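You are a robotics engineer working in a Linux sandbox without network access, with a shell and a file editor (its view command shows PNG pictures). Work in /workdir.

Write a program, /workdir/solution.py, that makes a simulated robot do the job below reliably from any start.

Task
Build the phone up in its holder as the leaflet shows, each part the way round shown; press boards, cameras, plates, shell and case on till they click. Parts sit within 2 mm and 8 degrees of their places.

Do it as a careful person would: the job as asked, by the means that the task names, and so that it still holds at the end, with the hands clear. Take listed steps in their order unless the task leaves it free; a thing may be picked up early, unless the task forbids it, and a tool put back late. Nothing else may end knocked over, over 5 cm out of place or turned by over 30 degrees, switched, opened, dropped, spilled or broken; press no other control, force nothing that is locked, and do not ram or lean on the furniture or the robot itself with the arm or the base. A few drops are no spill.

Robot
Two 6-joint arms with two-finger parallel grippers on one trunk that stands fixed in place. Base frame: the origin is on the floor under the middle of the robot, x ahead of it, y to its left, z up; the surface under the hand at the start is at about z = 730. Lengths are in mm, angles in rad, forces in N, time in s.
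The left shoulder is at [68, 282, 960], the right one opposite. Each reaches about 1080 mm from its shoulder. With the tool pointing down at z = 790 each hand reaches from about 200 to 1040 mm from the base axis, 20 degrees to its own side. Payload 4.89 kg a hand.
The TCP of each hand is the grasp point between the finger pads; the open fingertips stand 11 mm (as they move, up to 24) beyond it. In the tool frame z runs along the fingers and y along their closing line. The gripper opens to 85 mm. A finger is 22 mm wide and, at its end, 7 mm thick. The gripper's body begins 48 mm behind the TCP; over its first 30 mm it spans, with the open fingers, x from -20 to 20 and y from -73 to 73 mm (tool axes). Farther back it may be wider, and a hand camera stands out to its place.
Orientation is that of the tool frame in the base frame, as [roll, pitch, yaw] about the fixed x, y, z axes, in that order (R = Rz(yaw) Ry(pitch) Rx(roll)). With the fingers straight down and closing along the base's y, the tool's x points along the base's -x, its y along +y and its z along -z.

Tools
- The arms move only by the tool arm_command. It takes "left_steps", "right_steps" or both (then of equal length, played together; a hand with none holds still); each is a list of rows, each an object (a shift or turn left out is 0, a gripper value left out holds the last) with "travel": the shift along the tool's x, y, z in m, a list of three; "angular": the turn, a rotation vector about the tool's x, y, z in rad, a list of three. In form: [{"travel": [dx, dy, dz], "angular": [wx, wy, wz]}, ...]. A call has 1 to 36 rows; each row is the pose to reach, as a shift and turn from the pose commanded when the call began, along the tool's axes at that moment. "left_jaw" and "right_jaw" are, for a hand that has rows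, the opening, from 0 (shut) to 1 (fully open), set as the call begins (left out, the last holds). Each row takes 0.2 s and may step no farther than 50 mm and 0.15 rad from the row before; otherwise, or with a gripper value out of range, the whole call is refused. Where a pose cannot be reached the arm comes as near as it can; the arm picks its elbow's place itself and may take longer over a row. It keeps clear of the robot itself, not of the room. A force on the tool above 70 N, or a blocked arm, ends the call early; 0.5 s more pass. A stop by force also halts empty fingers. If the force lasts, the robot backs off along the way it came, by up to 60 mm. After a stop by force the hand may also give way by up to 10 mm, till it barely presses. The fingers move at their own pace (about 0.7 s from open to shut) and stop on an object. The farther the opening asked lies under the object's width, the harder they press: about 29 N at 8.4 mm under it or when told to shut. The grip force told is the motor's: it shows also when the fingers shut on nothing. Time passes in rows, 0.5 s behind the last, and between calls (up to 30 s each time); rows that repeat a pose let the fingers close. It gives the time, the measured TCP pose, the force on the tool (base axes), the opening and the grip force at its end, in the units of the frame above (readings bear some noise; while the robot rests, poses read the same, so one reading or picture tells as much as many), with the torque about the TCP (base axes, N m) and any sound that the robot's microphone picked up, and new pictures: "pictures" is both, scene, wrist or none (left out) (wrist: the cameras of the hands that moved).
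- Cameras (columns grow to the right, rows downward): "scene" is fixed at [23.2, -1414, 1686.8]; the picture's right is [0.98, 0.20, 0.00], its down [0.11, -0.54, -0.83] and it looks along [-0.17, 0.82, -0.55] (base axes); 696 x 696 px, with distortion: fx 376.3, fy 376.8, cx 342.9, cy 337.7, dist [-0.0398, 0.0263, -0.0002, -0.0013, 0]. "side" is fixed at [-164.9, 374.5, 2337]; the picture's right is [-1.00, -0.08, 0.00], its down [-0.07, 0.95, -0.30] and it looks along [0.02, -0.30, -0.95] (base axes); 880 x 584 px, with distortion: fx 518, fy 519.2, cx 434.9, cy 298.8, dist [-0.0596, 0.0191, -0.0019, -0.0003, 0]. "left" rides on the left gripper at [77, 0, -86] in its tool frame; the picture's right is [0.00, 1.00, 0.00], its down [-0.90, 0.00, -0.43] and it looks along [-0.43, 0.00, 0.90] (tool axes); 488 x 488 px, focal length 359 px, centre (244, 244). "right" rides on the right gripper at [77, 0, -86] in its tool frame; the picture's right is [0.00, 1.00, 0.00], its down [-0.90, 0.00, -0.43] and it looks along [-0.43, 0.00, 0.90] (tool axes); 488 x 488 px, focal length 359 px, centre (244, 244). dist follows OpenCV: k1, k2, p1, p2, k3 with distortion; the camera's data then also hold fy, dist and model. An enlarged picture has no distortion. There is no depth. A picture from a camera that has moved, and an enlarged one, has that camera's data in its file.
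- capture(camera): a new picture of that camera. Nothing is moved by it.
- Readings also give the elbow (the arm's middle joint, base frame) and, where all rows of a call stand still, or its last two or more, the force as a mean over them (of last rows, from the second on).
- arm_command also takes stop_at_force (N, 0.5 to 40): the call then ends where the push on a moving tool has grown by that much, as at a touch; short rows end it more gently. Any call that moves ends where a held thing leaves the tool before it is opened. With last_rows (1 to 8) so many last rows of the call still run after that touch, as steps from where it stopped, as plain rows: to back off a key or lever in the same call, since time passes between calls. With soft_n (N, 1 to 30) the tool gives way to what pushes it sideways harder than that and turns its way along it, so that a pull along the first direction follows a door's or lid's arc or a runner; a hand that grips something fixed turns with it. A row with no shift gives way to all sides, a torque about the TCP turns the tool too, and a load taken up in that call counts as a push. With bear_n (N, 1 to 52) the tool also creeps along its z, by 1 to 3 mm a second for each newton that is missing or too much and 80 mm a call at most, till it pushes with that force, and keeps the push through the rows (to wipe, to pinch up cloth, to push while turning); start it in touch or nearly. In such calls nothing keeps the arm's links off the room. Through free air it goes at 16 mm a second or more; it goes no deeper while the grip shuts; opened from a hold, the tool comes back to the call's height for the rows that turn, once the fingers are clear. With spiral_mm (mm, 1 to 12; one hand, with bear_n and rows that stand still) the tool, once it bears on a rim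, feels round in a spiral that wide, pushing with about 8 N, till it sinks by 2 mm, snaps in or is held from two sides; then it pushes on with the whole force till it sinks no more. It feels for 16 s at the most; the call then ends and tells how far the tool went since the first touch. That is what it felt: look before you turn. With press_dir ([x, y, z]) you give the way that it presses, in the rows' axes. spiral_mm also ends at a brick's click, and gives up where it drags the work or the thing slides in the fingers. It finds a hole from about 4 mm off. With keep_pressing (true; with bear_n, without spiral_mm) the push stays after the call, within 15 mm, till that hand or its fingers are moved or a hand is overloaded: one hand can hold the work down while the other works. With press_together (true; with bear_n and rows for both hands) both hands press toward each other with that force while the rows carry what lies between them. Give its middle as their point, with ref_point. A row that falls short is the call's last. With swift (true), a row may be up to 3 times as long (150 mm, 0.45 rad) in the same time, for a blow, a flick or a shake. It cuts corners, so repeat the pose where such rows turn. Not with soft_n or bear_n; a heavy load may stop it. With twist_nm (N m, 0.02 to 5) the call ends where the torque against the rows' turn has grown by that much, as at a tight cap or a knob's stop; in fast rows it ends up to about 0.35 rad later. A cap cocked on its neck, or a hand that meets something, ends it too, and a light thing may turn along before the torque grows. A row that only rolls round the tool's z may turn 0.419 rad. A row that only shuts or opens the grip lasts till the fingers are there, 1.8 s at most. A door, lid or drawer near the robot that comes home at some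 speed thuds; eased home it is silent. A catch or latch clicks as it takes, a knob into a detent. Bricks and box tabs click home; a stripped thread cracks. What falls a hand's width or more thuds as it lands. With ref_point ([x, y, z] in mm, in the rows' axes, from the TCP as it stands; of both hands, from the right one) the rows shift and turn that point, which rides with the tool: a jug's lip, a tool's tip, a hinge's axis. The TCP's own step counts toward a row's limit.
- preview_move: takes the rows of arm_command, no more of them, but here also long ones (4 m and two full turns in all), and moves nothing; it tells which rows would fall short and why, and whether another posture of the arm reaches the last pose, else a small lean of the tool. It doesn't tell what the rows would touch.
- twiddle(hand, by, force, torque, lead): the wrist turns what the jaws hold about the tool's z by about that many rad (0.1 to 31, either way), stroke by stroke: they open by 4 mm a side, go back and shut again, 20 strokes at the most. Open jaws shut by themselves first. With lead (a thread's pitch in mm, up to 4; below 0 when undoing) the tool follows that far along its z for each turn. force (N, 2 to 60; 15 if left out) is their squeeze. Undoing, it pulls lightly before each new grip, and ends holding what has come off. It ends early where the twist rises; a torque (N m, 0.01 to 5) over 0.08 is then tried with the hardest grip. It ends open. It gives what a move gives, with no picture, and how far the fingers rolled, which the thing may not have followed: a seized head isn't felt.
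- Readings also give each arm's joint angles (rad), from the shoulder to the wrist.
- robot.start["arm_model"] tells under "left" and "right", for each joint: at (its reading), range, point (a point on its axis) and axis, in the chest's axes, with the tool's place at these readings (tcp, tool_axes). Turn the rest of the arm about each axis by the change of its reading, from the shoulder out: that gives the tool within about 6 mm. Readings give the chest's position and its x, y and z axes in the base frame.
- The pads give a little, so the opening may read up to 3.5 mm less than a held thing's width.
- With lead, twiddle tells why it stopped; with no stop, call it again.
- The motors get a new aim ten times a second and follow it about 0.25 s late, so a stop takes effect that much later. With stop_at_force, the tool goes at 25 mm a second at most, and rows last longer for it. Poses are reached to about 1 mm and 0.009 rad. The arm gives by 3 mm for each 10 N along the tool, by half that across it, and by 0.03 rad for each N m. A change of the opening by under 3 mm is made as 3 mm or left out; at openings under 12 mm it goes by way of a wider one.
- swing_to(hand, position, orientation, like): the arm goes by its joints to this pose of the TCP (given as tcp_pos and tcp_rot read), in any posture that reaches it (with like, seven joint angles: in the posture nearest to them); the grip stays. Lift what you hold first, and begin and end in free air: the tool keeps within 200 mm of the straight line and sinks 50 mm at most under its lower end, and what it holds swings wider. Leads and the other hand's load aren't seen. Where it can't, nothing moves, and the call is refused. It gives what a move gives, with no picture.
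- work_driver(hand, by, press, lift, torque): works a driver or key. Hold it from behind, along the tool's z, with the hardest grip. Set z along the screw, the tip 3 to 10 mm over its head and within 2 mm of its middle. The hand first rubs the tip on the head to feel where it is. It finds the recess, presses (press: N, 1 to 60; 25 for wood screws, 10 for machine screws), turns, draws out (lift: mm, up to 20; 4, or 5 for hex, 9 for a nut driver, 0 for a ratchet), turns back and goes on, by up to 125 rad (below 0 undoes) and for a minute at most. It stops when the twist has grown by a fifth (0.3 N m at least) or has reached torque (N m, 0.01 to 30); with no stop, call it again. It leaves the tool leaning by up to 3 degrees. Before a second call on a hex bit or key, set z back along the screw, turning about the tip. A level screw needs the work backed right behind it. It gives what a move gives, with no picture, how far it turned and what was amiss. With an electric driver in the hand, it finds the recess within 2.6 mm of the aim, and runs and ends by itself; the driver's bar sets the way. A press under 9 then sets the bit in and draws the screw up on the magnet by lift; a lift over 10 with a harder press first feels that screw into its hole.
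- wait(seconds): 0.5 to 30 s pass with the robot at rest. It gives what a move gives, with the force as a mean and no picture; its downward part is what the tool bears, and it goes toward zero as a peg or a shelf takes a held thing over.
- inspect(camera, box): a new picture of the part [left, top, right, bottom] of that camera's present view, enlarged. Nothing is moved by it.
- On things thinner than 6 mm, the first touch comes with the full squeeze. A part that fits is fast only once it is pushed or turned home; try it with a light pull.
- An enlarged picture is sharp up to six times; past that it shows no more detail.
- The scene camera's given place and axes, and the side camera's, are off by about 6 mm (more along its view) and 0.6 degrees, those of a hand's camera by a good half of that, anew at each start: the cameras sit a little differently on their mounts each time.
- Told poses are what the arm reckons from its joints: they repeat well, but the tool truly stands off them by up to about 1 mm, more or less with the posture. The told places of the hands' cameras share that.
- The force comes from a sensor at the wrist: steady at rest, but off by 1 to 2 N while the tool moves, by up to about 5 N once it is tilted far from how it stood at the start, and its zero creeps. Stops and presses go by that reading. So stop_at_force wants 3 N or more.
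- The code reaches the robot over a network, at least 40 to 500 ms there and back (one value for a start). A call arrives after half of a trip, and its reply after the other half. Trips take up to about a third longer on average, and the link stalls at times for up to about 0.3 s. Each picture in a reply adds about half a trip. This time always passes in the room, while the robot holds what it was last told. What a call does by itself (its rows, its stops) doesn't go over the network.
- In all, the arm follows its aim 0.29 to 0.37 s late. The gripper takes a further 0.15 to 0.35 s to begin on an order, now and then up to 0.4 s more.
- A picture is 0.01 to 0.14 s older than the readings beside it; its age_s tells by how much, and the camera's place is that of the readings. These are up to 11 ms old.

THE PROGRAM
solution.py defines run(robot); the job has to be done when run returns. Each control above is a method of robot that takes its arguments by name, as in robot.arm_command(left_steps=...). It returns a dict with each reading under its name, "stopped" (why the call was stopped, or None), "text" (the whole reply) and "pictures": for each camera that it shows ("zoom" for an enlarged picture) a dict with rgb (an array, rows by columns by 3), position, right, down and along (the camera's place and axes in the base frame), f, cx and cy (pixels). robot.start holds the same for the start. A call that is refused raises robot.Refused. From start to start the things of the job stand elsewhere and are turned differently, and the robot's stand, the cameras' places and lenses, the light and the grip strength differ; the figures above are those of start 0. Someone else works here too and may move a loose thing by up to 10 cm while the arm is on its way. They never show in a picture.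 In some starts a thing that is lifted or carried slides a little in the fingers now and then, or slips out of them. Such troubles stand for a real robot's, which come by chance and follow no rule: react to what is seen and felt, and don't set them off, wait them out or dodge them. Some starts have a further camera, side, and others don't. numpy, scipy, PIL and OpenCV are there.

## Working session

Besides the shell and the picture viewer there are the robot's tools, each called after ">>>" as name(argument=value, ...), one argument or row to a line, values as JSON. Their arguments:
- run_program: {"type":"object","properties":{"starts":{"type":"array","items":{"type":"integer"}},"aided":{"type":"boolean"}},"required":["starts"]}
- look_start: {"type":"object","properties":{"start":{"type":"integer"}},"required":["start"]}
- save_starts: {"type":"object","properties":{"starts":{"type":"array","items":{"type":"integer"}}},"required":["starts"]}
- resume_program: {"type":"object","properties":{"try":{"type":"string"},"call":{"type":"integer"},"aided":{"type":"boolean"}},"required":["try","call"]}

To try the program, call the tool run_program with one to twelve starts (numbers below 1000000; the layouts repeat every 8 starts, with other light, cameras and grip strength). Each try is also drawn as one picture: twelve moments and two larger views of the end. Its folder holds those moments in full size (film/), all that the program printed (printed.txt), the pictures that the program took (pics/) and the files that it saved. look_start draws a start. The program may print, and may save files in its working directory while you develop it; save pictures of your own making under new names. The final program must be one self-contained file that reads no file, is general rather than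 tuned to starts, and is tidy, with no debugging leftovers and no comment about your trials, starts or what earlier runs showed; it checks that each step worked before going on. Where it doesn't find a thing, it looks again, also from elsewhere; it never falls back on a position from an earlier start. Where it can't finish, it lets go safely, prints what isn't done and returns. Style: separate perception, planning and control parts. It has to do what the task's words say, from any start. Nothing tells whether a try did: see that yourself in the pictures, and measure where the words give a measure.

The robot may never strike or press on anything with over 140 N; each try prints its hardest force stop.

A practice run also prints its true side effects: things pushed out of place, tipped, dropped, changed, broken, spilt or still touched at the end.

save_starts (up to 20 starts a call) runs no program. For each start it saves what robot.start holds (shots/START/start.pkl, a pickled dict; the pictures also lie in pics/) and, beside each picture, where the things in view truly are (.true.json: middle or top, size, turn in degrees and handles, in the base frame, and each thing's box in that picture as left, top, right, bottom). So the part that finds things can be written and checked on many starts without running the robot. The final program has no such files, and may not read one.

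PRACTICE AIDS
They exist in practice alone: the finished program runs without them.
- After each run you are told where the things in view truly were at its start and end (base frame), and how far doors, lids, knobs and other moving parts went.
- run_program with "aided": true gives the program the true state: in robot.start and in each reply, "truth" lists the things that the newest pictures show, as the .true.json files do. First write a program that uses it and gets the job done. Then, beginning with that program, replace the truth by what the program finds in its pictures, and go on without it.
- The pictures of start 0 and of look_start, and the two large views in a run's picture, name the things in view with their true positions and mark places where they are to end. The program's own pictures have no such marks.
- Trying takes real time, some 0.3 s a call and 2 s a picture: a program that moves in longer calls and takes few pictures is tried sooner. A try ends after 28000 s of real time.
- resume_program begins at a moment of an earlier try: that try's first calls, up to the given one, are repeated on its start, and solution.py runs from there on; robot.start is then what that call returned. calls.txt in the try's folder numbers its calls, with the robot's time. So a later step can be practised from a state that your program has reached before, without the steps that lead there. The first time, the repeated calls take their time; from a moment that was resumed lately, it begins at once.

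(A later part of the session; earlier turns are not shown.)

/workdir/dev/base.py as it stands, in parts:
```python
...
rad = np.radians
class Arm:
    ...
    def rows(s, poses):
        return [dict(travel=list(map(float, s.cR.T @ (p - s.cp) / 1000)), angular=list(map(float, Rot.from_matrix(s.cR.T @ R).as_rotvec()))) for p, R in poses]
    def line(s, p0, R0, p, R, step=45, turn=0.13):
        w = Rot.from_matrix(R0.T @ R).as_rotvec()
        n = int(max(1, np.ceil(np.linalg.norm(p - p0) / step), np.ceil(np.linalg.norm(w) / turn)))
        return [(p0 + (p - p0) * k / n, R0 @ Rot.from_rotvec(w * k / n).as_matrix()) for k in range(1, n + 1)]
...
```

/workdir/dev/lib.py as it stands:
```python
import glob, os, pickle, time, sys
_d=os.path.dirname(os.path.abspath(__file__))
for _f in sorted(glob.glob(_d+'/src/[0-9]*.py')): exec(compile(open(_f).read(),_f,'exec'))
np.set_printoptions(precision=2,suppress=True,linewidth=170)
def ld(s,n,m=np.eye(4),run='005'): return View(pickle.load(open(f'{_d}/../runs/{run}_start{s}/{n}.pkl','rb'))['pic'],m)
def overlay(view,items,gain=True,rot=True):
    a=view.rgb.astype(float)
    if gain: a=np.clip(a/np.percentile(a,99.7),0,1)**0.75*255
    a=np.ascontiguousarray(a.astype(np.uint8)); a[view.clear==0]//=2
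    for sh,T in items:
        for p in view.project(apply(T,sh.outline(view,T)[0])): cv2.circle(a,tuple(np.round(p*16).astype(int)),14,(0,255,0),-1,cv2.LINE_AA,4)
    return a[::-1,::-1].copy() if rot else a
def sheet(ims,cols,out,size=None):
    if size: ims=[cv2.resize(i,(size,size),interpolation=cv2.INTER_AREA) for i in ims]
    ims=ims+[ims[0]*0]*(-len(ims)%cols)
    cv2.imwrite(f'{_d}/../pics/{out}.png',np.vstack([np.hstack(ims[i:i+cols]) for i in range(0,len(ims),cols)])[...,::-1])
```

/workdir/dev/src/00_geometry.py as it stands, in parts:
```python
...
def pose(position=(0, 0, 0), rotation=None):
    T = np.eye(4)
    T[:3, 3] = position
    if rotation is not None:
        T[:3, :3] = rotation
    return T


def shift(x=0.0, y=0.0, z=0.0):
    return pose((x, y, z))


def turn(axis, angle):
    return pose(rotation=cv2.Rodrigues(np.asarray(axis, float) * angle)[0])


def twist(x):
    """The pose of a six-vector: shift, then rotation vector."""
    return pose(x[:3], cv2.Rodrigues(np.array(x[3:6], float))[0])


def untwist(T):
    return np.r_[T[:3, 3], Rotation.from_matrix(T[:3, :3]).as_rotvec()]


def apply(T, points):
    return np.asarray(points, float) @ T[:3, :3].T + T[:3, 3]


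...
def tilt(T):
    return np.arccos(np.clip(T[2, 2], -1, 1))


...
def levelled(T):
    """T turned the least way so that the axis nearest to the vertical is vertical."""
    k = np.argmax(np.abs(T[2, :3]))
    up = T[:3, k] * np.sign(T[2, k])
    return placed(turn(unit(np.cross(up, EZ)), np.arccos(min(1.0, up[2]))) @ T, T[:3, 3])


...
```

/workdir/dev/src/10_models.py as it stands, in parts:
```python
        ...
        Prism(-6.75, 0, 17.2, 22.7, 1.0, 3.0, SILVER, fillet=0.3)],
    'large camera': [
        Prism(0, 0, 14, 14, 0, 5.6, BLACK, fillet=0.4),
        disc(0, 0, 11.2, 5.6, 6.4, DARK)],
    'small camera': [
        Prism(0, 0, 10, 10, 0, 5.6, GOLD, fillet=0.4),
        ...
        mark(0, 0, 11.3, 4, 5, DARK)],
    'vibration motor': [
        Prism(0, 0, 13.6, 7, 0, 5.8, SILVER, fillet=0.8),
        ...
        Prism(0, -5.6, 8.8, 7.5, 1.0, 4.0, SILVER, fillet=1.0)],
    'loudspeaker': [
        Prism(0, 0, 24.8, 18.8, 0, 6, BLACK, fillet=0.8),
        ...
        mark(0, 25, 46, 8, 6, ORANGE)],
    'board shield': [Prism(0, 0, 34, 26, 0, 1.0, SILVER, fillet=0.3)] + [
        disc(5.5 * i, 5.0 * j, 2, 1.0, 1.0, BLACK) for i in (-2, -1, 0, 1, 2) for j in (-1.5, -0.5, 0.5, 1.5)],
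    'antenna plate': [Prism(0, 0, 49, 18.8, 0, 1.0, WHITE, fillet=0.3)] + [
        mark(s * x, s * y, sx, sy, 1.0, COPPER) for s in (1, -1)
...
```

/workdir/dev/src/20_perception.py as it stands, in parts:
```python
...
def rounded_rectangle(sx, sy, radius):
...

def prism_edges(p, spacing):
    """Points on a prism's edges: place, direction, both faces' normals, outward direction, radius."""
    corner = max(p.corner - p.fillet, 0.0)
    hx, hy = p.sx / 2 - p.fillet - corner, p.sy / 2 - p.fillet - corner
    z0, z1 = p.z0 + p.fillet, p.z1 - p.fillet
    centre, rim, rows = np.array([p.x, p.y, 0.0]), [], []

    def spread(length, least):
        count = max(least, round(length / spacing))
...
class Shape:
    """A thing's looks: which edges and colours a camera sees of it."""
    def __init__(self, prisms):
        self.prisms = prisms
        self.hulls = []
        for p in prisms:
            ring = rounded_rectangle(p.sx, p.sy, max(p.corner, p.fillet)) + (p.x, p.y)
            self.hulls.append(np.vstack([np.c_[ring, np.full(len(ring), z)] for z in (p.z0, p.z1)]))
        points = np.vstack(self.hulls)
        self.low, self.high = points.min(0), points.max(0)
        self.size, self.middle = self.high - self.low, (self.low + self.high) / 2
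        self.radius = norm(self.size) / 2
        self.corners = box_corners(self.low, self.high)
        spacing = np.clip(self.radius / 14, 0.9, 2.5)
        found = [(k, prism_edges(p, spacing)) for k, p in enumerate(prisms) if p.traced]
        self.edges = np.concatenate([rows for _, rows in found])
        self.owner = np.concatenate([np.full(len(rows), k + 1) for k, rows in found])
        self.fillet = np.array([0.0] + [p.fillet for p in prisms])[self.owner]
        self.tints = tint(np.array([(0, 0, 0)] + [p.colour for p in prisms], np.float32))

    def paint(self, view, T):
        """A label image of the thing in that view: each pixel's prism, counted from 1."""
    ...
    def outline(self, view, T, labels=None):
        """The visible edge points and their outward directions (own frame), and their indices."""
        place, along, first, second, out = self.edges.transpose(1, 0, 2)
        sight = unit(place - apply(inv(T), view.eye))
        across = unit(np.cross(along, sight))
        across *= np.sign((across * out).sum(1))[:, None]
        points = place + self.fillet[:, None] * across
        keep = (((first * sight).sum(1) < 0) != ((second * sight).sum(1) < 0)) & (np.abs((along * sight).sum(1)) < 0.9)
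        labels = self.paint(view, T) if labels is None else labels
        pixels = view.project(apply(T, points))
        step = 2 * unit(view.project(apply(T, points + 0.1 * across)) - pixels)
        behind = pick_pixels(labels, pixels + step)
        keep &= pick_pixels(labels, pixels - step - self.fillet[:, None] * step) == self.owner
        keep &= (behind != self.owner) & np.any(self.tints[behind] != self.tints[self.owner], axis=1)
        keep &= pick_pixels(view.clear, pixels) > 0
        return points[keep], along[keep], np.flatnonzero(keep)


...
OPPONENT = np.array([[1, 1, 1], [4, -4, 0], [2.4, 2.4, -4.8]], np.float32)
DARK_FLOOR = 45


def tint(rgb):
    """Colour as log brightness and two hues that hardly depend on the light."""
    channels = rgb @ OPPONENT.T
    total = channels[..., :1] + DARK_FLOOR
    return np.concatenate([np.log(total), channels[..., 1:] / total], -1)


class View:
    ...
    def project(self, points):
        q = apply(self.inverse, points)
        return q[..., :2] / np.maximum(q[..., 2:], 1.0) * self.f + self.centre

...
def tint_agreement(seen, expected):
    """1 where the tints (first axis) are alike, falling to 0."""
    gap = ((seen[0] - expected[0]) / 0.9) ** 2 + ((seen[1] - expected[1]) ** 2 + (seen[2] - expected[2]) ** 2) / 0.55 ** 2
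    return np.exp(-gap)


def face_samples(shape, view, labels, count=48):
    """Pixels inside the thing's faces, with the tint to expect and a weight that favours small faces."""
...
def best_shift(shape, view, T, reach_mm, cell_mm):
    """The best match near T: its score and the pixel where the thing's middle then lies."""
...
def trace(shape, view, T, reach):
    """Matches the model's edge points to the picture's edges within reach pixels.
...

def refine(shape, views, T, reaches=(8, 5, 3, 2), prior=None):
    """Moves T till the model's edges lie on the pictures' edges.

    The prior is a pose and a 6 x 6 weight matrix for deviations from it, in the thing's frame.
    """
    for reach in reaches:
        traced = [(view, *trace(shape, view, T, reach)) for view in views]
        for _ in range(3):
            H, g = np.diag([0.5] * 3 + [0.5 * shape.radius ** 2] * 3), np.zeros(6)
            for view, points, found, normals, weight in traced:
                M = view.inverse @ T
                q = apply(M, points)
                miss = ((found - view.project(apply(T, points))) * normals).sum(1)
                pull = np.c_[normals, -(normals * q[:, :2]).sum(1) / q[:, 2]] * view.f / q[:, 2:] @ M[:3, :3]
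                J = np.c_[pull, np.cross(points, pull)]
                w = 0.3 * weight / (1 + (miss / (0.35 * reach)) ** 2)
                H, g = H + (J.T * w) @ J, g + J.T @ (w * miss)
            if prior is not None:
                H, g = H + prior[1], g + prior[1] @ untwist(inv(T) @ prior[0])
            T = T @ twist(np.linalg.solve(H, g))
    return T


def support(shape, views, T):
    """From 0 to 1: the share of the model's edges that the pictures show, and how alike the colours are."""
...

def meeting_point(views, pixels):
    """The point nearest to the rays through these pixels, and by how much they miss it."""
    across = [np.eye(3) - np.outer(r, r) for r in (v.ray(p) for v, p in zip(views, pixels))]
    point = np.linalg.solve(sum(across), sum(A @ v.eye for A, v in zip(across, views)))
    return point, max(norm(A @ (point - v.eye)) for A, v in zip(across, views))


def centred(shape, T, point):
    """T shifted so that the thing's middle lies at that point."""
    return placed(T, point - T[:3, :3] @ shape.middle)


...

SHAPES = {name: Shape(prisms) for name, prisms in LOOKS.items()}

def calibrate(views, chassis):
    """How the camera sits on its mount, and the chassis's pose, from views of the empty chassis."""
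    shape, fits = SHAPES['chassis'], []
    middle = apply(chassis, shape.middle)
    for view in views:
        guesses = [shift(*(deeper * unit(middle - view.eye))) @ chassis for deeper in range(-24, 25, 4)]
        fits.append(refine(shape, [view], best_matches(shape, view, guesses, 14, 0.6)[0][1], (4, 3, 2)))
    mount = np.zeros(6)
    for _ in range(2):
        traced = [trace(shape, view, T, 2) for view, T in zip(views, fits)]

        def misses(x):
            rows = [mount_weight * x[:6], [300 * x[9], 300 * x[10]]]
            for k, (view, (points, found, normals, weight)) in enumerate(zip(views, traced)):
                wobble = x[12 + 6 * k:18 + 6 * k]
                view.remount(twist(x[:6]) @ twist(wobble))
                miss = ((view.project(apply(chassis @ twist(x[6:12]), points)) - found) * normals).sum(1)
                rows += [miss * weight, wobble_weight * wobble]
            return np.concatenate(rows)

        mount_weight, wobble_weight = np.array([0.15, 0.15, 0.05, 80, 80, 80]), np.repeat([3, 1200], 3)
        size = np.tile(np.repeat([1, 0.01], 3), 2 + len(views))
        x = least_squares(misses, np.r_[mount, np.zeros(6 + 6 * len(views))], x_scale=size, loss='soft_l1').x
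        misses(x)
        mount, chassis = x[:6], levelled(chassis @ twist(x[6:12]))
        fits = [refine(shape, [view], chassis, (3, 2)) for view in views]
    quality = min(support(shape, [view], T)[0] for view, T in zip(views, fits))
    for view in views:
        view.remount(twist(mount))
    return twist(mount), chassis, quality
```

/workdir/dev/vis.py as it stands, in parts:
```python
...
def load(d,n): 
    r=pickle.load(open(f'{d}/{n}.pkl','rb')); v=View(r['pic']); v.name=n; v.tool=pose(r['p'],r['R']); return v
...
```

```bash
cd /workdir/dev; python3 - <<'EOF'
p='src/20_perception.py'; s=open(p).read()
s=s.replace('''SHAPES = {name''','''def leanings(shape, T, turns, tilts):
    """T turned about the vertical and leant to eight sides, about the thing's middle."""
    leans = [np.eye(4)] + [turn((np.cos(a), np.sin(a), 0), t) for t in tilts for a in np.arange(8) * np.pi / 4]
    middle = apply(T, shape.middle)
    return [centred(shape, turn(EZ, heading_of(T) + a) @ lean @ turn(EZ, -heading_of(T)) @ T, middle)
            for a in turns for lean in leans]


def heading_of(T):
    """The heading of the first of the thing's axes that lies about level."""
    k = 0 if abs(T[2, 0]) < 0.8 else 1
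    return np.arctan2(T[1, k], T[0, k])


def stereo_fit(shape, views, guesses, reach_mm=9, keep=5):
    """The pose that fits two or more close views best, starting from these guesses."""
    cell = np.clip(shape.radius / 35, 0.35, 1.0)
    matches = []
    for T in guesses:
        scores, pixels = zip(*(best_shift(shape, view, T, reach_mm, cell) for view in views))
        point, miss = meeting_point(views, pixels)
        matches.append((np.mean(scores) - 0.1 * max(miss - cell, 0), centred(shape, T, point)))
    matches.sort(key=lambda match: -match[0])
    fits = [refine(shape, views, T, (10, 7, 5, 3, 2)) for _, T in matches[:keep]]
    return max((Sighting(T, *support(shape, views, T)) for T in fits), key=Sighting.score)


class Sighting(namedtuple('Sighting', 'pose edges colour')):
    """A fitted pose with the share of edges and of colour that the pictures bear out."""

    def score(self):
        return self.edges + 0.5 * self.colour


SHAPES = {name''')
open(p,'w').write(s)
EOF
cat >> lib.py <<'EOF'
TN={'battery':'lithium battery','SIM carrier':'sim carrier'}
RIGHT=('battery','SIM carrier','rear shell','bumper case')
NAMES=[n for n in LOOKS if n not in ('chassis',) and 'tray' not in n]
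def tviews(s,n,cal,ks=(0,1,2)): return [ld(s,TN.get(n,n).replace(' ','_')+str(k),cal[s,'r' if n in RIGHT else 'l'][0]) for k in ks]
def truth(s,n): return pickle.load(open(f'{_d}/../runs/005_start{s}/truth.pkl','rb'))[TN.get(n,n)]
EOF
cat > t_fit.py <<'EOF'
from lib import *
cal=pickle.load(open('cal.pkl','rb')); out={}; ims=[]
for n in NAMES:
    sh=SHAPES[n]; t0=time.time(); line=[]
    for s in range(8,16):
        t=truth(s,n); V=tviews(s,n,cal)
        T=turn(EZ,rad(t['yaw']+90))
        if t['tilt']>170: T=T@turn(EX,np.pi)
        T=centred(sh,T,np.array(t['centre']))
        f=stereo_fit(sh,V,leanings(sh,T,[0],rad([15,28])))
        out[s,n]=f.pose
        line.append('%.2f/%.2f t%.0f/%d'%(f.edges,f.colour,np.degrees(tilt(f.pose)),t['tilt']))
        if s==9: ims.append(overlay(V[2],[(sh,f.pose)]))
    print(n[:9].ljust(9),' | '.join(line),'%.1fs'%((time.time()-t0)/8))
pickle.dump(out,open('fits.pkl','wb')); sheet(ims,5,'a',380)
EOF
python3 t_fit.py
```

```text
main boar 0.62/0.77 t2/0 | 0.69/0.82 t24/24 | 0.69/0.89 t16/17 | 0.56/0.71 t1/0 | 0.58/0.78 t2/0 | 0.60/0.78 t22/20 | 0.66/0.78 t2/0 | 0.65/0.78 t2/0 0.6s
large cam 0.48/0.84 t15/0 | 0.54/0.81 t1/0 | 0.49/0.80 t2/0 | 0.50/0.77 t15/0 | 0.46/0.83 t15/0 | 0.48/0.84 t10/0 | 0.54/0.79 t3/0 | 0.49/0.82 t4/0 0.3s
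small cam 0.60/0.63 t5/0 | 0.68/0.60 t3/0 | 0.72/0.57 t3/0 | 0.74/0.70 t2/0 | 0.66/0.64 t2/0 | 0.62/0.69 t5/0 | 0.61/0.69 t3/0 | 0.61/0.65 t5/0 0.3s
earpiece  0.60/0.69 t3/0 | 0.74/0.75 t3/0 | 0.78/0.69 t2/0 | 0.71/0.73 t3/0 | 0.75/0.72 t4/0 | 0.61/0.63 t21/20 | 0.62/0.56 t171/180 | 0.80/0.67 t2/0 0.3s
vibration 0.48/0.84 t2/0 | 0.54/0.82 t2/0 | 0.45/0.83 t27/0 | 0.57/0.75 t2/0 | 0.53/0.83 t4/0 | 0.41/0.84 t5/0 | 0.58/0.82 t1/0 | 0.53/0.81 t3/0 0.3s
charging  0.48/0.73 t20/24 | 0.62/0.68 t30/24 | 0.59/0.54 t2/0 | 0.59/0.46 t2/0 | 0.56/0.57 t5/0 | 0.59/0.55 t2/0 | 0.54/0.56 t2/0 | 0.55/0.54 t2/0 0.4s
loudspeak 0.64/0.90 t1/0 | 0.70/0.83 t1/0 | 0.71/0.86 t1/0 | 0.81/0.80 t0/0 | 0.80/0.88 t0/0 | 0.79/0.90 t1/0 | 0.73/0.89 t1/0 | 0.68/0.90 t1/0 0.5s
battery   0.66/0.88 t2/0 | 0.76/0.83 t2/0 | 0.73/0.90 t2/0 | 0.75/0.81 t2/0 | 0.74/0.88 t2/0 | 0.78/0.89 t2/0 | 0.80/0.86 t2/0 | 0.79/0.85 t2/0 0.5s
board shi 0.74/0.93 t18/18 | 0.70/0.87 t14/14 | 0.74/0.91 t1/0 | 0.69/0.74 t28/28 | 0.72/0.96 t19/18 | 0.69/0.92 t22/20 | 0.75/0.93 t1/0 | 0.55/0.93 t1/0 0.5s
antenna p 0.71/0.88 t3/0 | 0.89/0.91 t0/0 | 0.85/0.89 t0/0 | 0.79/0.85 t10/10 | 0.69/0.87 t18/18 | 0.88/0.89 t0/0 | 0.84/0.88 t0/0 | 0.85/0.88 t0/0 0.4s
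rear shel 0.82/0.78 t0/0 | 0.83/0.65 t0/0 | 0.87/0.80 t0/0 | 0.87/0.64 t0/0 | 0.76/0.72 t0/0 | 0.87/0.82 t1/0 | 0.87/0.79 t0/0 | 0.88/0.70 t0/0 0.5s
SIM carri 0.68/0.90 t1/0 | 0.57/0.77 t35/35 | 0.60/0.88 t31/30 | 0.55/0.71 t30/30 | 0.51/0.88 t30/29 | 0.58/0.90 t1/0 | 0.64/0.89 t0/0 | 0.64/0.87 t0/0 0.4s
bumper ca 0.90/0.83 t0/0 | 0.83/0.81 t0/0 | 0.91/0.76 t0/0 | 0.85/0.81 t0/0 | 0.82/0.84 t0/0 | 0.86/0.84 t0/0 | 0.89/0.84 t0/0 | 0.86/0.82 t0/0 0.5s
```

View /workdir/pics/a.png

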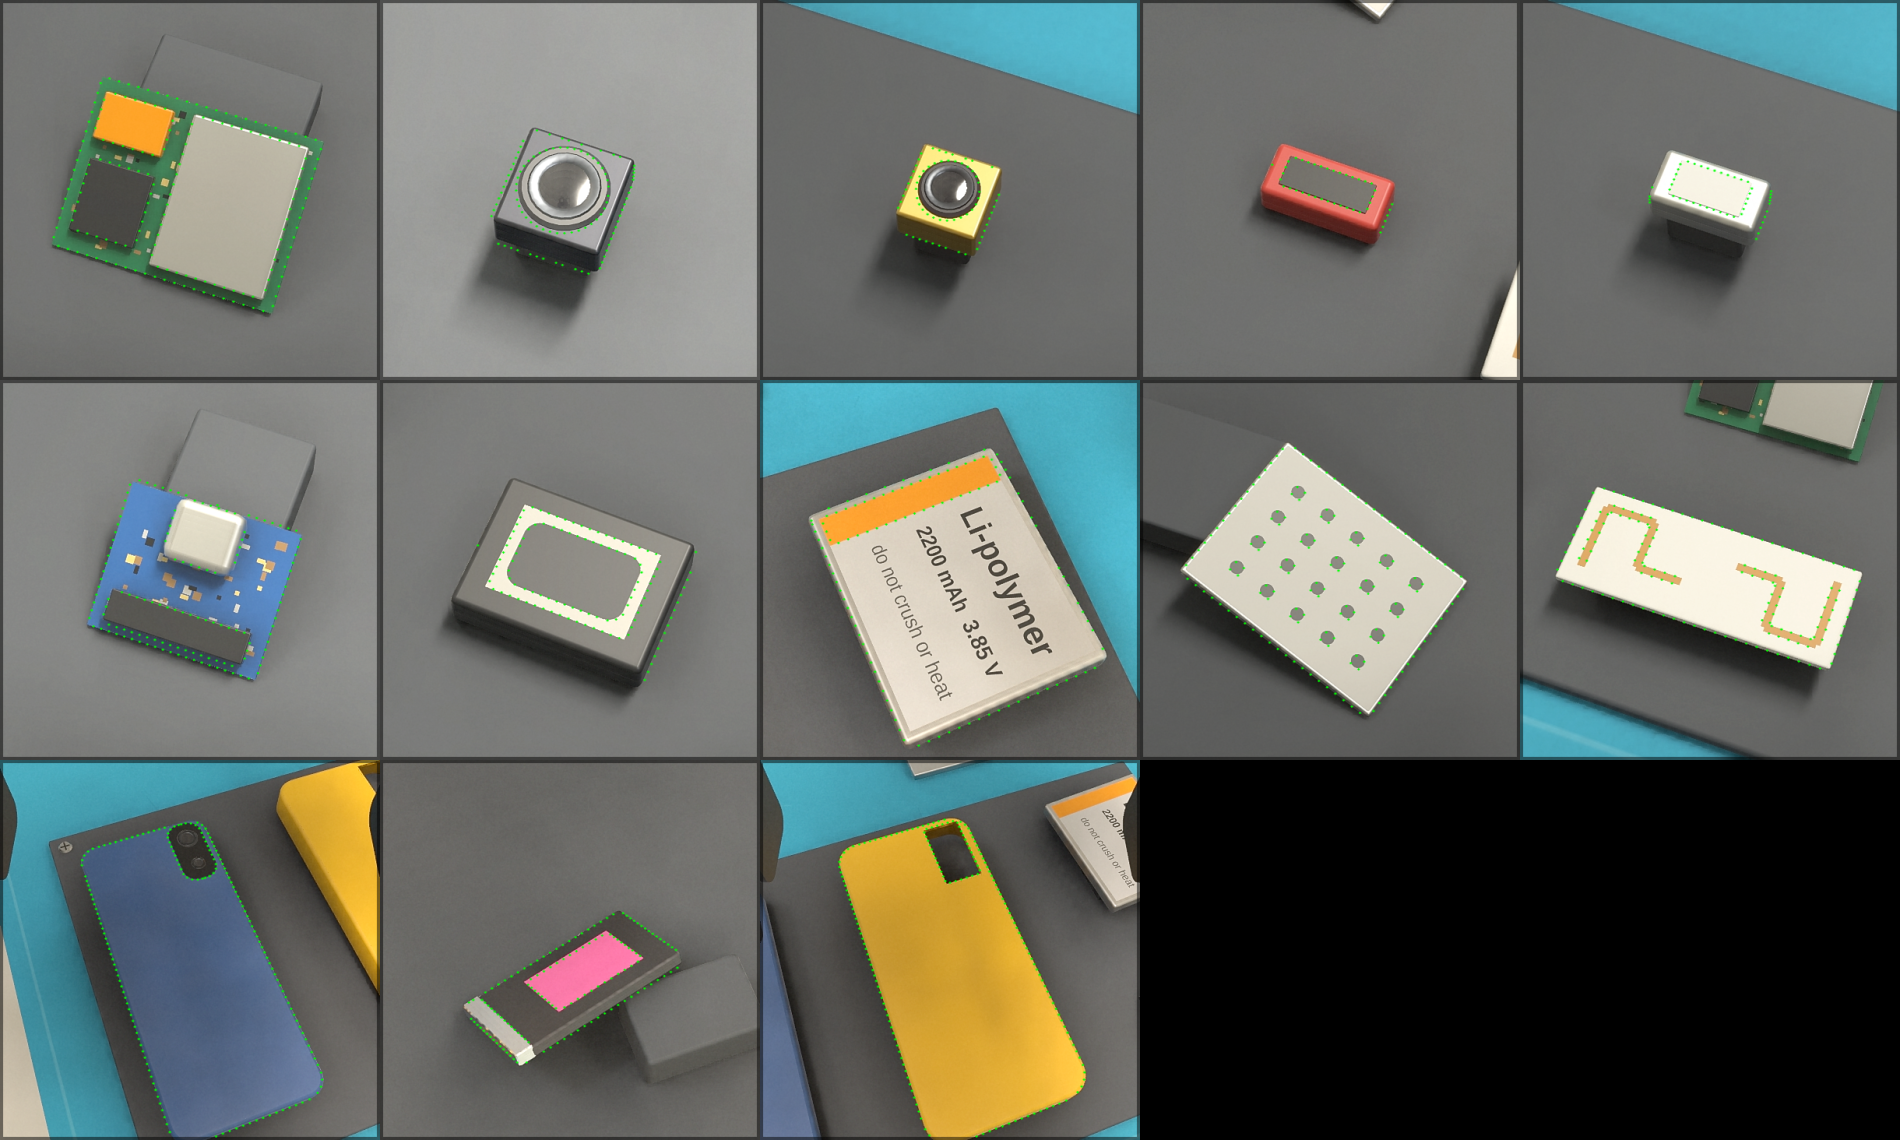

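```bash
cd /workdir/dev; python3 - <<'EOF'
p='src/20_perception.py'; s=open(p).read()
old=s[s.index("        self.hulls = []\n"):s.index("        points = np.vstack(self.hulls)")]
s=s.replace(old,"        self.hulls = [prism_hull(p) for p in prisms]\n")
s=s.replace('''def prism_edges(p, spacing):''','''def prism_hull(p):
    rings = []
    for a in (0.0, np.pi / 4, np.pi / 2) if p.fillet else (0.0,):
        inset, rise = p.fillet * (1 - np.cos(a)), p.fillet * (1 - np.sin(a))
        ring = rounded_rectangle(p.sx - 2 * inset, p.sy - 2 * inset, max(p.corner, p.fillet) - inset) + (p.x, p.y)
        rings += [np.c_[ring, np.full(len(ring), z)] for z in (p.z0 + rise, p.z1 - rise)]
    return np.vstack(rings)


def prism_edges(p, spacing):''')
s=s.replace("pixels - step - self.fillet[:, None] * step)","pixels - step)")
old=s[s.index("def refine("):s.index("def meeting_point")]
new='''class Sighting(namedtuple('Sighting', 'pose edges colour poses')):
    """A fitted pose, the share of edges and of colour that the pictures bear out, and each view's own pose."""

    def score(self):
        return self.edges + 0.5 * self.colour


def refine(shape, views, T, reaches=(8, 5, 3, 2), prior=None):
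    """Moves T till the model's edges lie on the pictures' edges.

    Each view may be off by a little, as the arm's readings are. The prior is a pose and a
    6 x 6 weight matrix for deviations from it, in the thing's frame.
    """
    count = len(views)
    slack = np.zeros((count, 3))
    for reach in reaches:
        traced = [trace(shape, view, shift(*d) @ T, reach) for view, d in zip(views, slack)]
        for _ in range(3):
            H = np.diag([0.5] * 3 + [0.5 * shape.radius ** 2] * 3 + [VIEW_SLACK ** -2] * 3 * count)
            g = np.r_[np.zeros(6), -slack.ravel() / VIEW_SLACK ** 2]
            for k, (view, (points, found, normals, weight)) in enumerate(zip(views, traced)):
                own = shift(*slack[k]) @ T
                q = apply(view.inverse @ own, points)
                miss = ((found - view.project(apply(own, points))) * normals).sum(1)
                pull = np.c_[normals, -(normals * q[:, :2]).sum(1) / q[:, 2]] * view.f / q[:, 2:] @ view.inverse[:3, :3]
                J = np.zeros((len(points), len(g)))
                J[:, :3], J[:, 6 + 3 * k:9 + 3 * k] = pull @ T[:3, :3], pull * (count > 1)
                J[:, 3:6] = np.cross(points, J[:, :3])
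                w = 0.3 * weight / (1 + (miss / (0.35 * reach)) ** 2)
                H, g = H + (J.T * w) @ J, g + J.T @ (w * miss)
            if prior is not None:
                H[:6, :6] += prior[1]
                g[:6] += prior[1] @ untwist(inv(T) @ prior[0])
            step = np.linalg.solve(H, g)
            T, slack = T @ twist(step), slack + step[6:].reshape(-1, 3)
    poses = [shift(*d) @ T for d in slack]
    return Sighting(T, *support(shape, views, poses), poses)


def support(shape, views, poses):
    """From 0 to 1: the share of the model's edges that the pictures show, and how alike the colours are."""
    edges, tints = [], []
    for view, T in zip(views, poses):
        points, found, _, weight = trace(shape, view, T, 2)
        edges.append(weight * np.exp(-(norm(found - view.project(apply(T, points)), axis=1) / 1.5) ** 2))
        pixels, expected = face_samples(shape, view, shape.paint(view, T), 120)
        u, v = pixels.astype(int).T
        tints.append(tint_agreement(view.tint[v, u].T, expected.T))
    edges, tints = np.concatenate(edges), np.concatenate(tints)
    return edges.sum() / max(len(edges), 12), tints.sum() / max(len(tints), 1)


'''
s=s.replace(old,new)
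old=s[s.index("class Sighting(namedtuple('Sighting', 'pose edges colour')):"):s.index("SHAPES = {name")]
s=s.replace(old,'')
s=s.replace('''    fits = [refine(shape, views, T, (10, 7, 5, 3, 2)) for _, T in matches[:keep]]
    return max((Sighting(T, *support(shape, views, T)) for T in fits), key=Sighting.score)
''','''    return max((refine(shape, views, T, (10, 7, 5, 3, 2)) for _, T in matches[:keep]), key=Sighting.score)
''')
s=s.replace("traced = [trace(shape, view, T, 2) for view, T in zip(views, fits)]","traced = [trace(shape, view, fit.pose, 2) for view, fit in zip(views, fits)]")
s=s.replace("quality = min(support(shape, [view], T)[0] for view, T in zip(views, fits))","quality = min(fit.edges for fit in fits)")
s=s.replace("DARK_FLOOR = 45\n","DARK_FLOOR = 45\nVIEW_SLACK = 0.3\n")
open(p,'w').write(s)
EOF
cat > t_dims.py <<'EOF'
from lib import *
cal=pickle.load(open('cal.pkl','rb')); fits=pickle.load(open('fits.pkl','rb'))
F=['x','y','sx','sy','z0','z1','fillet']
for n in sys.argv[1:] or NAMES:
    pr=list(LOOKS[n]); data=[]
    for s in range(8,16):
        t=truth(s,n); T=fits[s,n]
        if t['tilt']>170: continue
        if t['tilt']==0: T=centred(SHAPES[n],levelled(T),apply(T,SHAPES[n].middle))
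        for v in tviews(s,n,cal): data.append([v,T.copy(),t['tilt']==0])
    K=len(pr); p0=np.array([[getattr(p,f) for f in F] for p in pr],float); P=p0.copy()
    # parameter ties
    cols=[]
    def col(*items): 
        c=np.zeros((K,7))
        for k,f,w in items: c[k,F.index(f)]=w
        cols.append(c.ravel())
    marks=[k for k,p in enumerate(pr) if p.z0==p.z1]
    for k,p in enumerate(pr):
        if k and n in('board shield','antenna plate'): continue
        if k and n not in ('large camera','small camera','earpiece','vibration motor','loudspeaker'): col((k,'x',1)); col((k,'y',1))
        if p.corner*2==p.sx or 'camera' in n: col((k,'sx',1),(k,'sy',1))
        else: col((k,'sx',1)); col((k,'sy',1))
        if p.z0!=p.z1:
            if k==0: col((0,'z1',1),*[(j,'z0',1) for j in range(1,K) if pr[j].z0==p.z1],*[(j,'z1',1) for j in range(1,K) if pr[j].z1==p.z1])
            elif n!='SIM carrier': col((k,'z1',1))
            if p.fillet: col((k,'fillet',1))
    if n in('board shield','antenna plate'):
        col(*[(k,'x',pr[k].x/10) for k in marks]); col(*[(k,'y',pr[k].y/10) for k in marks]); col(*[(k,f,1) for k in marks for f in('sx','sy')])
    B=np.array(cols).T
    for it,reach in enumerate([7,6,5,4,3,3,2.5,2,2,2]):
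        pr=[p._replace(**dict(zip(F,map(float,r)))) for p,r in zip(pr,P)]
        pr=[p._replace(corner=p.sx/2) if o.corner*2==o.sx else p for p,o in zip(pr,LOOKS[n])]
        sh=Shape(pr); rows=[];rhs=[];W=[]; N=B.shape[1]+6*len(data)
        for j,(v,T,flat) in enumerate(data):
            idx=sh.outline(v,T)[2]; pts,found,nr,w=trace(sh,v,T,reach)
            M=v.inverse@T; q=apply(M,pts); miss=((found-v.project(apply(T,pts)))*nr).sum(1)
            pull=np.c_[nr,-(nr*q[:,:2]).sum(1)/q[:,2]]*v.f/q[:,2:]@M[:3,:3]
            J=np.zeros((len(pts),N)); J[:,B.shape[1]+6*j:][:,:6]=np.c_[pull,np.cross(pts,pull)]
            Jp=np.zeros((len(pts),K,7))
            for i,e in enumerate(idx):
                k=sh.owner[e]-1; p=pr[k]; pl,al,n1,n2,out=sh.edges[e]
                u=(pl[:2]-[p.x,p.y])/[p.sx/2-p.fillet,p.sy/2-p.fillet]
                top=0.5 if abs(al[2])>.5 else float(n1[2]>0)
                ac=(pts[i]-pl)/max(p.fillet,1e-6)
                Jp[i,k]=[pull[i,0],pull[i,1],pull[i,0]*u[0]/2,pull[i,1]*u[1]/2,pull[i,2]*(1-top),pull[i,2]*top,pull[i]@(ac-out)]
            J[:,:B.shape[1]]=Jp.reshape(len(pts),-1)@B
            rows.append(J); rhs.append(miss); W.append(w/(1+(miss/(0.35*reach))**2))
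        J=np.vstack(rows); r=np.concatenate(rhs); W=np.concatenate(W)
        H=(J.T*W)@J; g=J.T@(W*r); nb=B.shape[1]
        H[:nb,:nb]+=np.eye(nb)*20; g[:nb]+=5*np.linalg.lstsq(B,(p0-P).ravel(),rcond=None)[0]
        for j in range(len(data)):
            a=nb+6*j; H[a:a+6,a:a+6]+=np.diag([1,1,1,100,100,100.])
            if data[j][2]:
                H[a+3,a+3]+=1e6; H[a+4,a+4]+=1e6; g[a+3:a+5]+=1e6*untwist(inv(data[j][1])@levelled(data[j][1]))[3:5]
            for j2 in range(j-j%3,j):
                b=nb+6*j2; d=untwist(inv(data[j][1])@data[j2][1]); w=np.diag([30,30,30,1e6,1e6,1e6])
                H[a:a+6,a:a+6]+=w; H[b:b+6,b:b+6]+=w; H[a:a+6,b:b+6]-=w; H[b:b+6,a:a+6]-=w; g[a:a+6]+=w@d; g[b:b+6]-=w@d
        x=np.linalg.solve(H,g); P=P+(B@x[:nb]).reshape(K,7); P[:,6]=np.where(p0[:,6]>0,np.clip(P[:,6],0.02,None),0)
        for j in range(len(data)): data[j][1]=data[j][1]@twist(x[nb+6*j:][:6])
    zs=[np.mean([d[1][2,3] for d in data[j:j+3]])-cal[8+j//3+(n=='earpiece' and j>=18),'r' if n in RIGHT else 'l'][1][2,3]+750 for j in range(0,len(data),3) if data[j][2]]
    print(n,'edges %.2f'%np.mean([support(sh,[v],[T])[0] for v,T,_ in data]),'z',np.array(zs))
    for k in range(K):
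        if k<5 or k==K-1:
            cs=[]
            for v,T,_ in data:
                lab=cv2.erode((sh.paint(v,T)==k+1).astype(np.uint8),np.ones((3,3)))
                if lab.sum()>5: cs.append(np.median(v.rgb[lab>0],0))
            print('   ',P[k],np.median(cs,0))
EOF
python3 t_dims.py
```

```text
main board edges 0.89 z [739.88 740.03 739.76 739.73 739.79]
    [ 0.    0.   34.39 26.19  0.    0.03  0.  ] [45.5 84.5 59.5]
    [10.04  4.53 10.12 11.14  0.03  1.64  0.3 ] [48.5 49.  47. ]
    [10.29 -7.55 10.55  7.06  0.03  2.12  0.31] [196.5 114.   36.5]
    [-6.83  0.   17.2  22.93  0.03  3.83  2.37] [176.  173.  156.5]
large camera edges 0.69 z [738.72 738.89 739.09 738.26 738.46 738.2  738.98 738.62]
    [ 0.    0.   13.55 13.55  0.    5.86  0.41] [53. 53. 57.]
    [ 0.    0.   10.86 10.86  5.86  6.31  0.  ] [56.5 55.5 55. ]
small camera edges 0.91 z [738.68 739.06 738.48 738.65 738.29 738.73 738.19 738.17]
    [ 0.    0.   10.11 10.11  0.    5.97  0.44] [201.5 159.   62.5]
    [0.   0.   7.57 7.57 5.97 6.21 0.  ] [52.  48.5 48.5]
earpiece edges 0.96 z [731.82 731.62 731.81 738.96 731.7  731.72]
    [ 0.    0.   15.26  7.27  0.    5.36  0.9 ] [160.  53.  48.]
    [ 0.    0.   11.27  4.04  5.36  5.36  0.  ] [63. 60. 58.]
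vibration motor edges 0.61 z [738.42 738.44 738.55 738.3  738.23 738.2  738.29 738.08]
    [ 0.    0.   13.44  6.98  0.    6.64  1.31] [147.  145.  131.5]
    [0.   0.   9.19 5.49 6.64 6.64 0.  ] [206.5 199.5 189. ]
charging board edges 0.86 z [739.86 732.85 732.8  740.06 739.96 732.74]
    [ 0.    0.   22.13 18.75  0.    0.07  0.  ] [ 51.5  73.  109. ]
    [-0.01  6.05 18.08  4.04  0.07  2.15  0.24] [52.  51.  49.5]
    [-0.08 -5.36  8.81  7.5   0.07  3.72  1.14] [186.  172.  157.5]
loudspeaker edges 0.86 z [731.9  731.76 731.69 731.95 731.88 731.78 731.48 731.89]
    [ 0.    0.   24.89 18.85  0.    5.93  1.2 ] [62.5 60.  58.5]
    [ 0.    0.   18.11 12.09  5.93  5.93  0.  ] [175.  167.5 153. ]
    [ 0.    0.   15.06  9.03  5.93  5.93  0.  ] [70.5 67.5 66. ]
battery edges 0.93 z [737.82 737.86 738.09 737.98 738.18 738.07 737.88 738.01]
    [ 0.    0.   50.18 62.88  0.    7.01  1.16] [146.5 142.5 136.5]
    [-0.27 24.96 46.05  8.03  7.01  7.01  0.  ] [175. 102.  26.]
board shield edges 0.91 z [739.92 739.91 739.89]
    [ 0.    0.   34.12 25.92  0.    0.37  0.29] [164.  159.  147.5]
    [-11.03  -7.53   1.95   1.95   0.37   0.37   0.  ] [62.5 62.  62.5]
    [-11.03  -2.51   1.95   1.95   0.37   0.37   0.  ] [61.  60.  59.5]
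    [-11.03   2.51   1.95   1.95   0.37   0.37   0.  ] [61.  60.  57.5]
    [-11.03   7.53   1.95   1.95   0.37   0.37   0.  ] [59.  58.  56.5]
    [11.03  7.53  1.95  1.95  0.37  0.37  0.  ] [51.  51.5 51. ]
antenna plate edges 0.94 z [738.66 738.64 738.76 738.98 738.91 738.88]
    [ 0.    0.   48.98 18.72  0.    1.55  0.43] [200.  194.5 183. ]
    [21.1   0.    1.35 11.95  1.55  1.55  0.  ] [169. 118.  62.]
    [16.55 -6.03  9.05  1.35  1.55  1.55  0.  ] [169.  119.   62.5]
    [12.   -1.51  1.35  8.95  1.55  1.55  0.  ] [168.  117.   62.5]
    [8.   3.01 7.95 1.35 1.55 1.55 0.  ] [165.5 116.5  62.5]
    [-8.   -3.01  7.95  1.35  1.55  1.55  0.  ] [174.  124.5  66. ]
rear shell edges 0.95 z [737.75 738.16 738.07 737.99 738.06 738.07 737.91 737.91]
    [  0.     0.    57.22 128.49   0.     6.89   1.36] [ 56.   74.5 109.5]
    [18.48 47.65 14.91 29.84  6.89  6.89  0.  ] [32.  31.5 31. ]
SIM carrier edges 0.74 z [739.23 739.74 739.33 739.31]
    [ 1.1   0.   20.61 14.15  0.    1.57  0.02] [62.5 60.5 58.5]
    [-10.41   0.06   2.15  14.37   0.     1.57   0.02] [168.  168.5 162.5]
    [ 2.04  0.09 12.14  8.95  1.57  1.57  0.  ] [205.5  90.  134.5]
bumper case edges 0.97 z [737.53 737.85 738.03 737.74 738.   737.87 737.59 737.72]
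    [  0.     0.    61.06 132.25   0.    12.2    1.44] [186.  135.   29.5]
    [18.3  47.12 15.98 30.51 12.2  12.2   0.  ] [33.5 31.5 26.5]
```

```bash
cd /workdir/dev; python3 - <<'EOF'
from lib import *
cal=pickle.load(open('cal.pkl','rb')); fits=pickle.load(open('fits.pkl','rb'))
ims=[]
for n,s,k,pt in [('main board',11,1,(-17,-10,0)),('main board',11,2,(-17,-10,0)),('charging board',10,1,(-9,-7,0)),('charging board',10,2,(-9,7,0)),('vibration motor',9,2,(-4,0,3)),('large camera',9,1,(-4,-3,3)),('board shield',10,1,(-15,-10,0)),('SIM carrier',8,1,(-9,-5,0)),('battery',9,1,(-22,-28,3)),('rear shell',9,1,(-24,-58,3))]:
    v=tviews(s,n,cal)[k]; u,w=v.project(apply(fits[s,n],pt)).astype(int); u,w=np.clip([u,w],62,426)
    a=v.rgb[w-62:w+62,u-62:u+62].astype(float); a=(np.clip(a/np.percentile(a,99),0,1)**.6*255).astype(np.uint8)
    ims.append(cv2.resize(a[::-1,::-1],(372,372),interpolation=cv2.INTER_CUBIC))
sheet(ims,5,'a')
EOF
```

```text
(no output)
```

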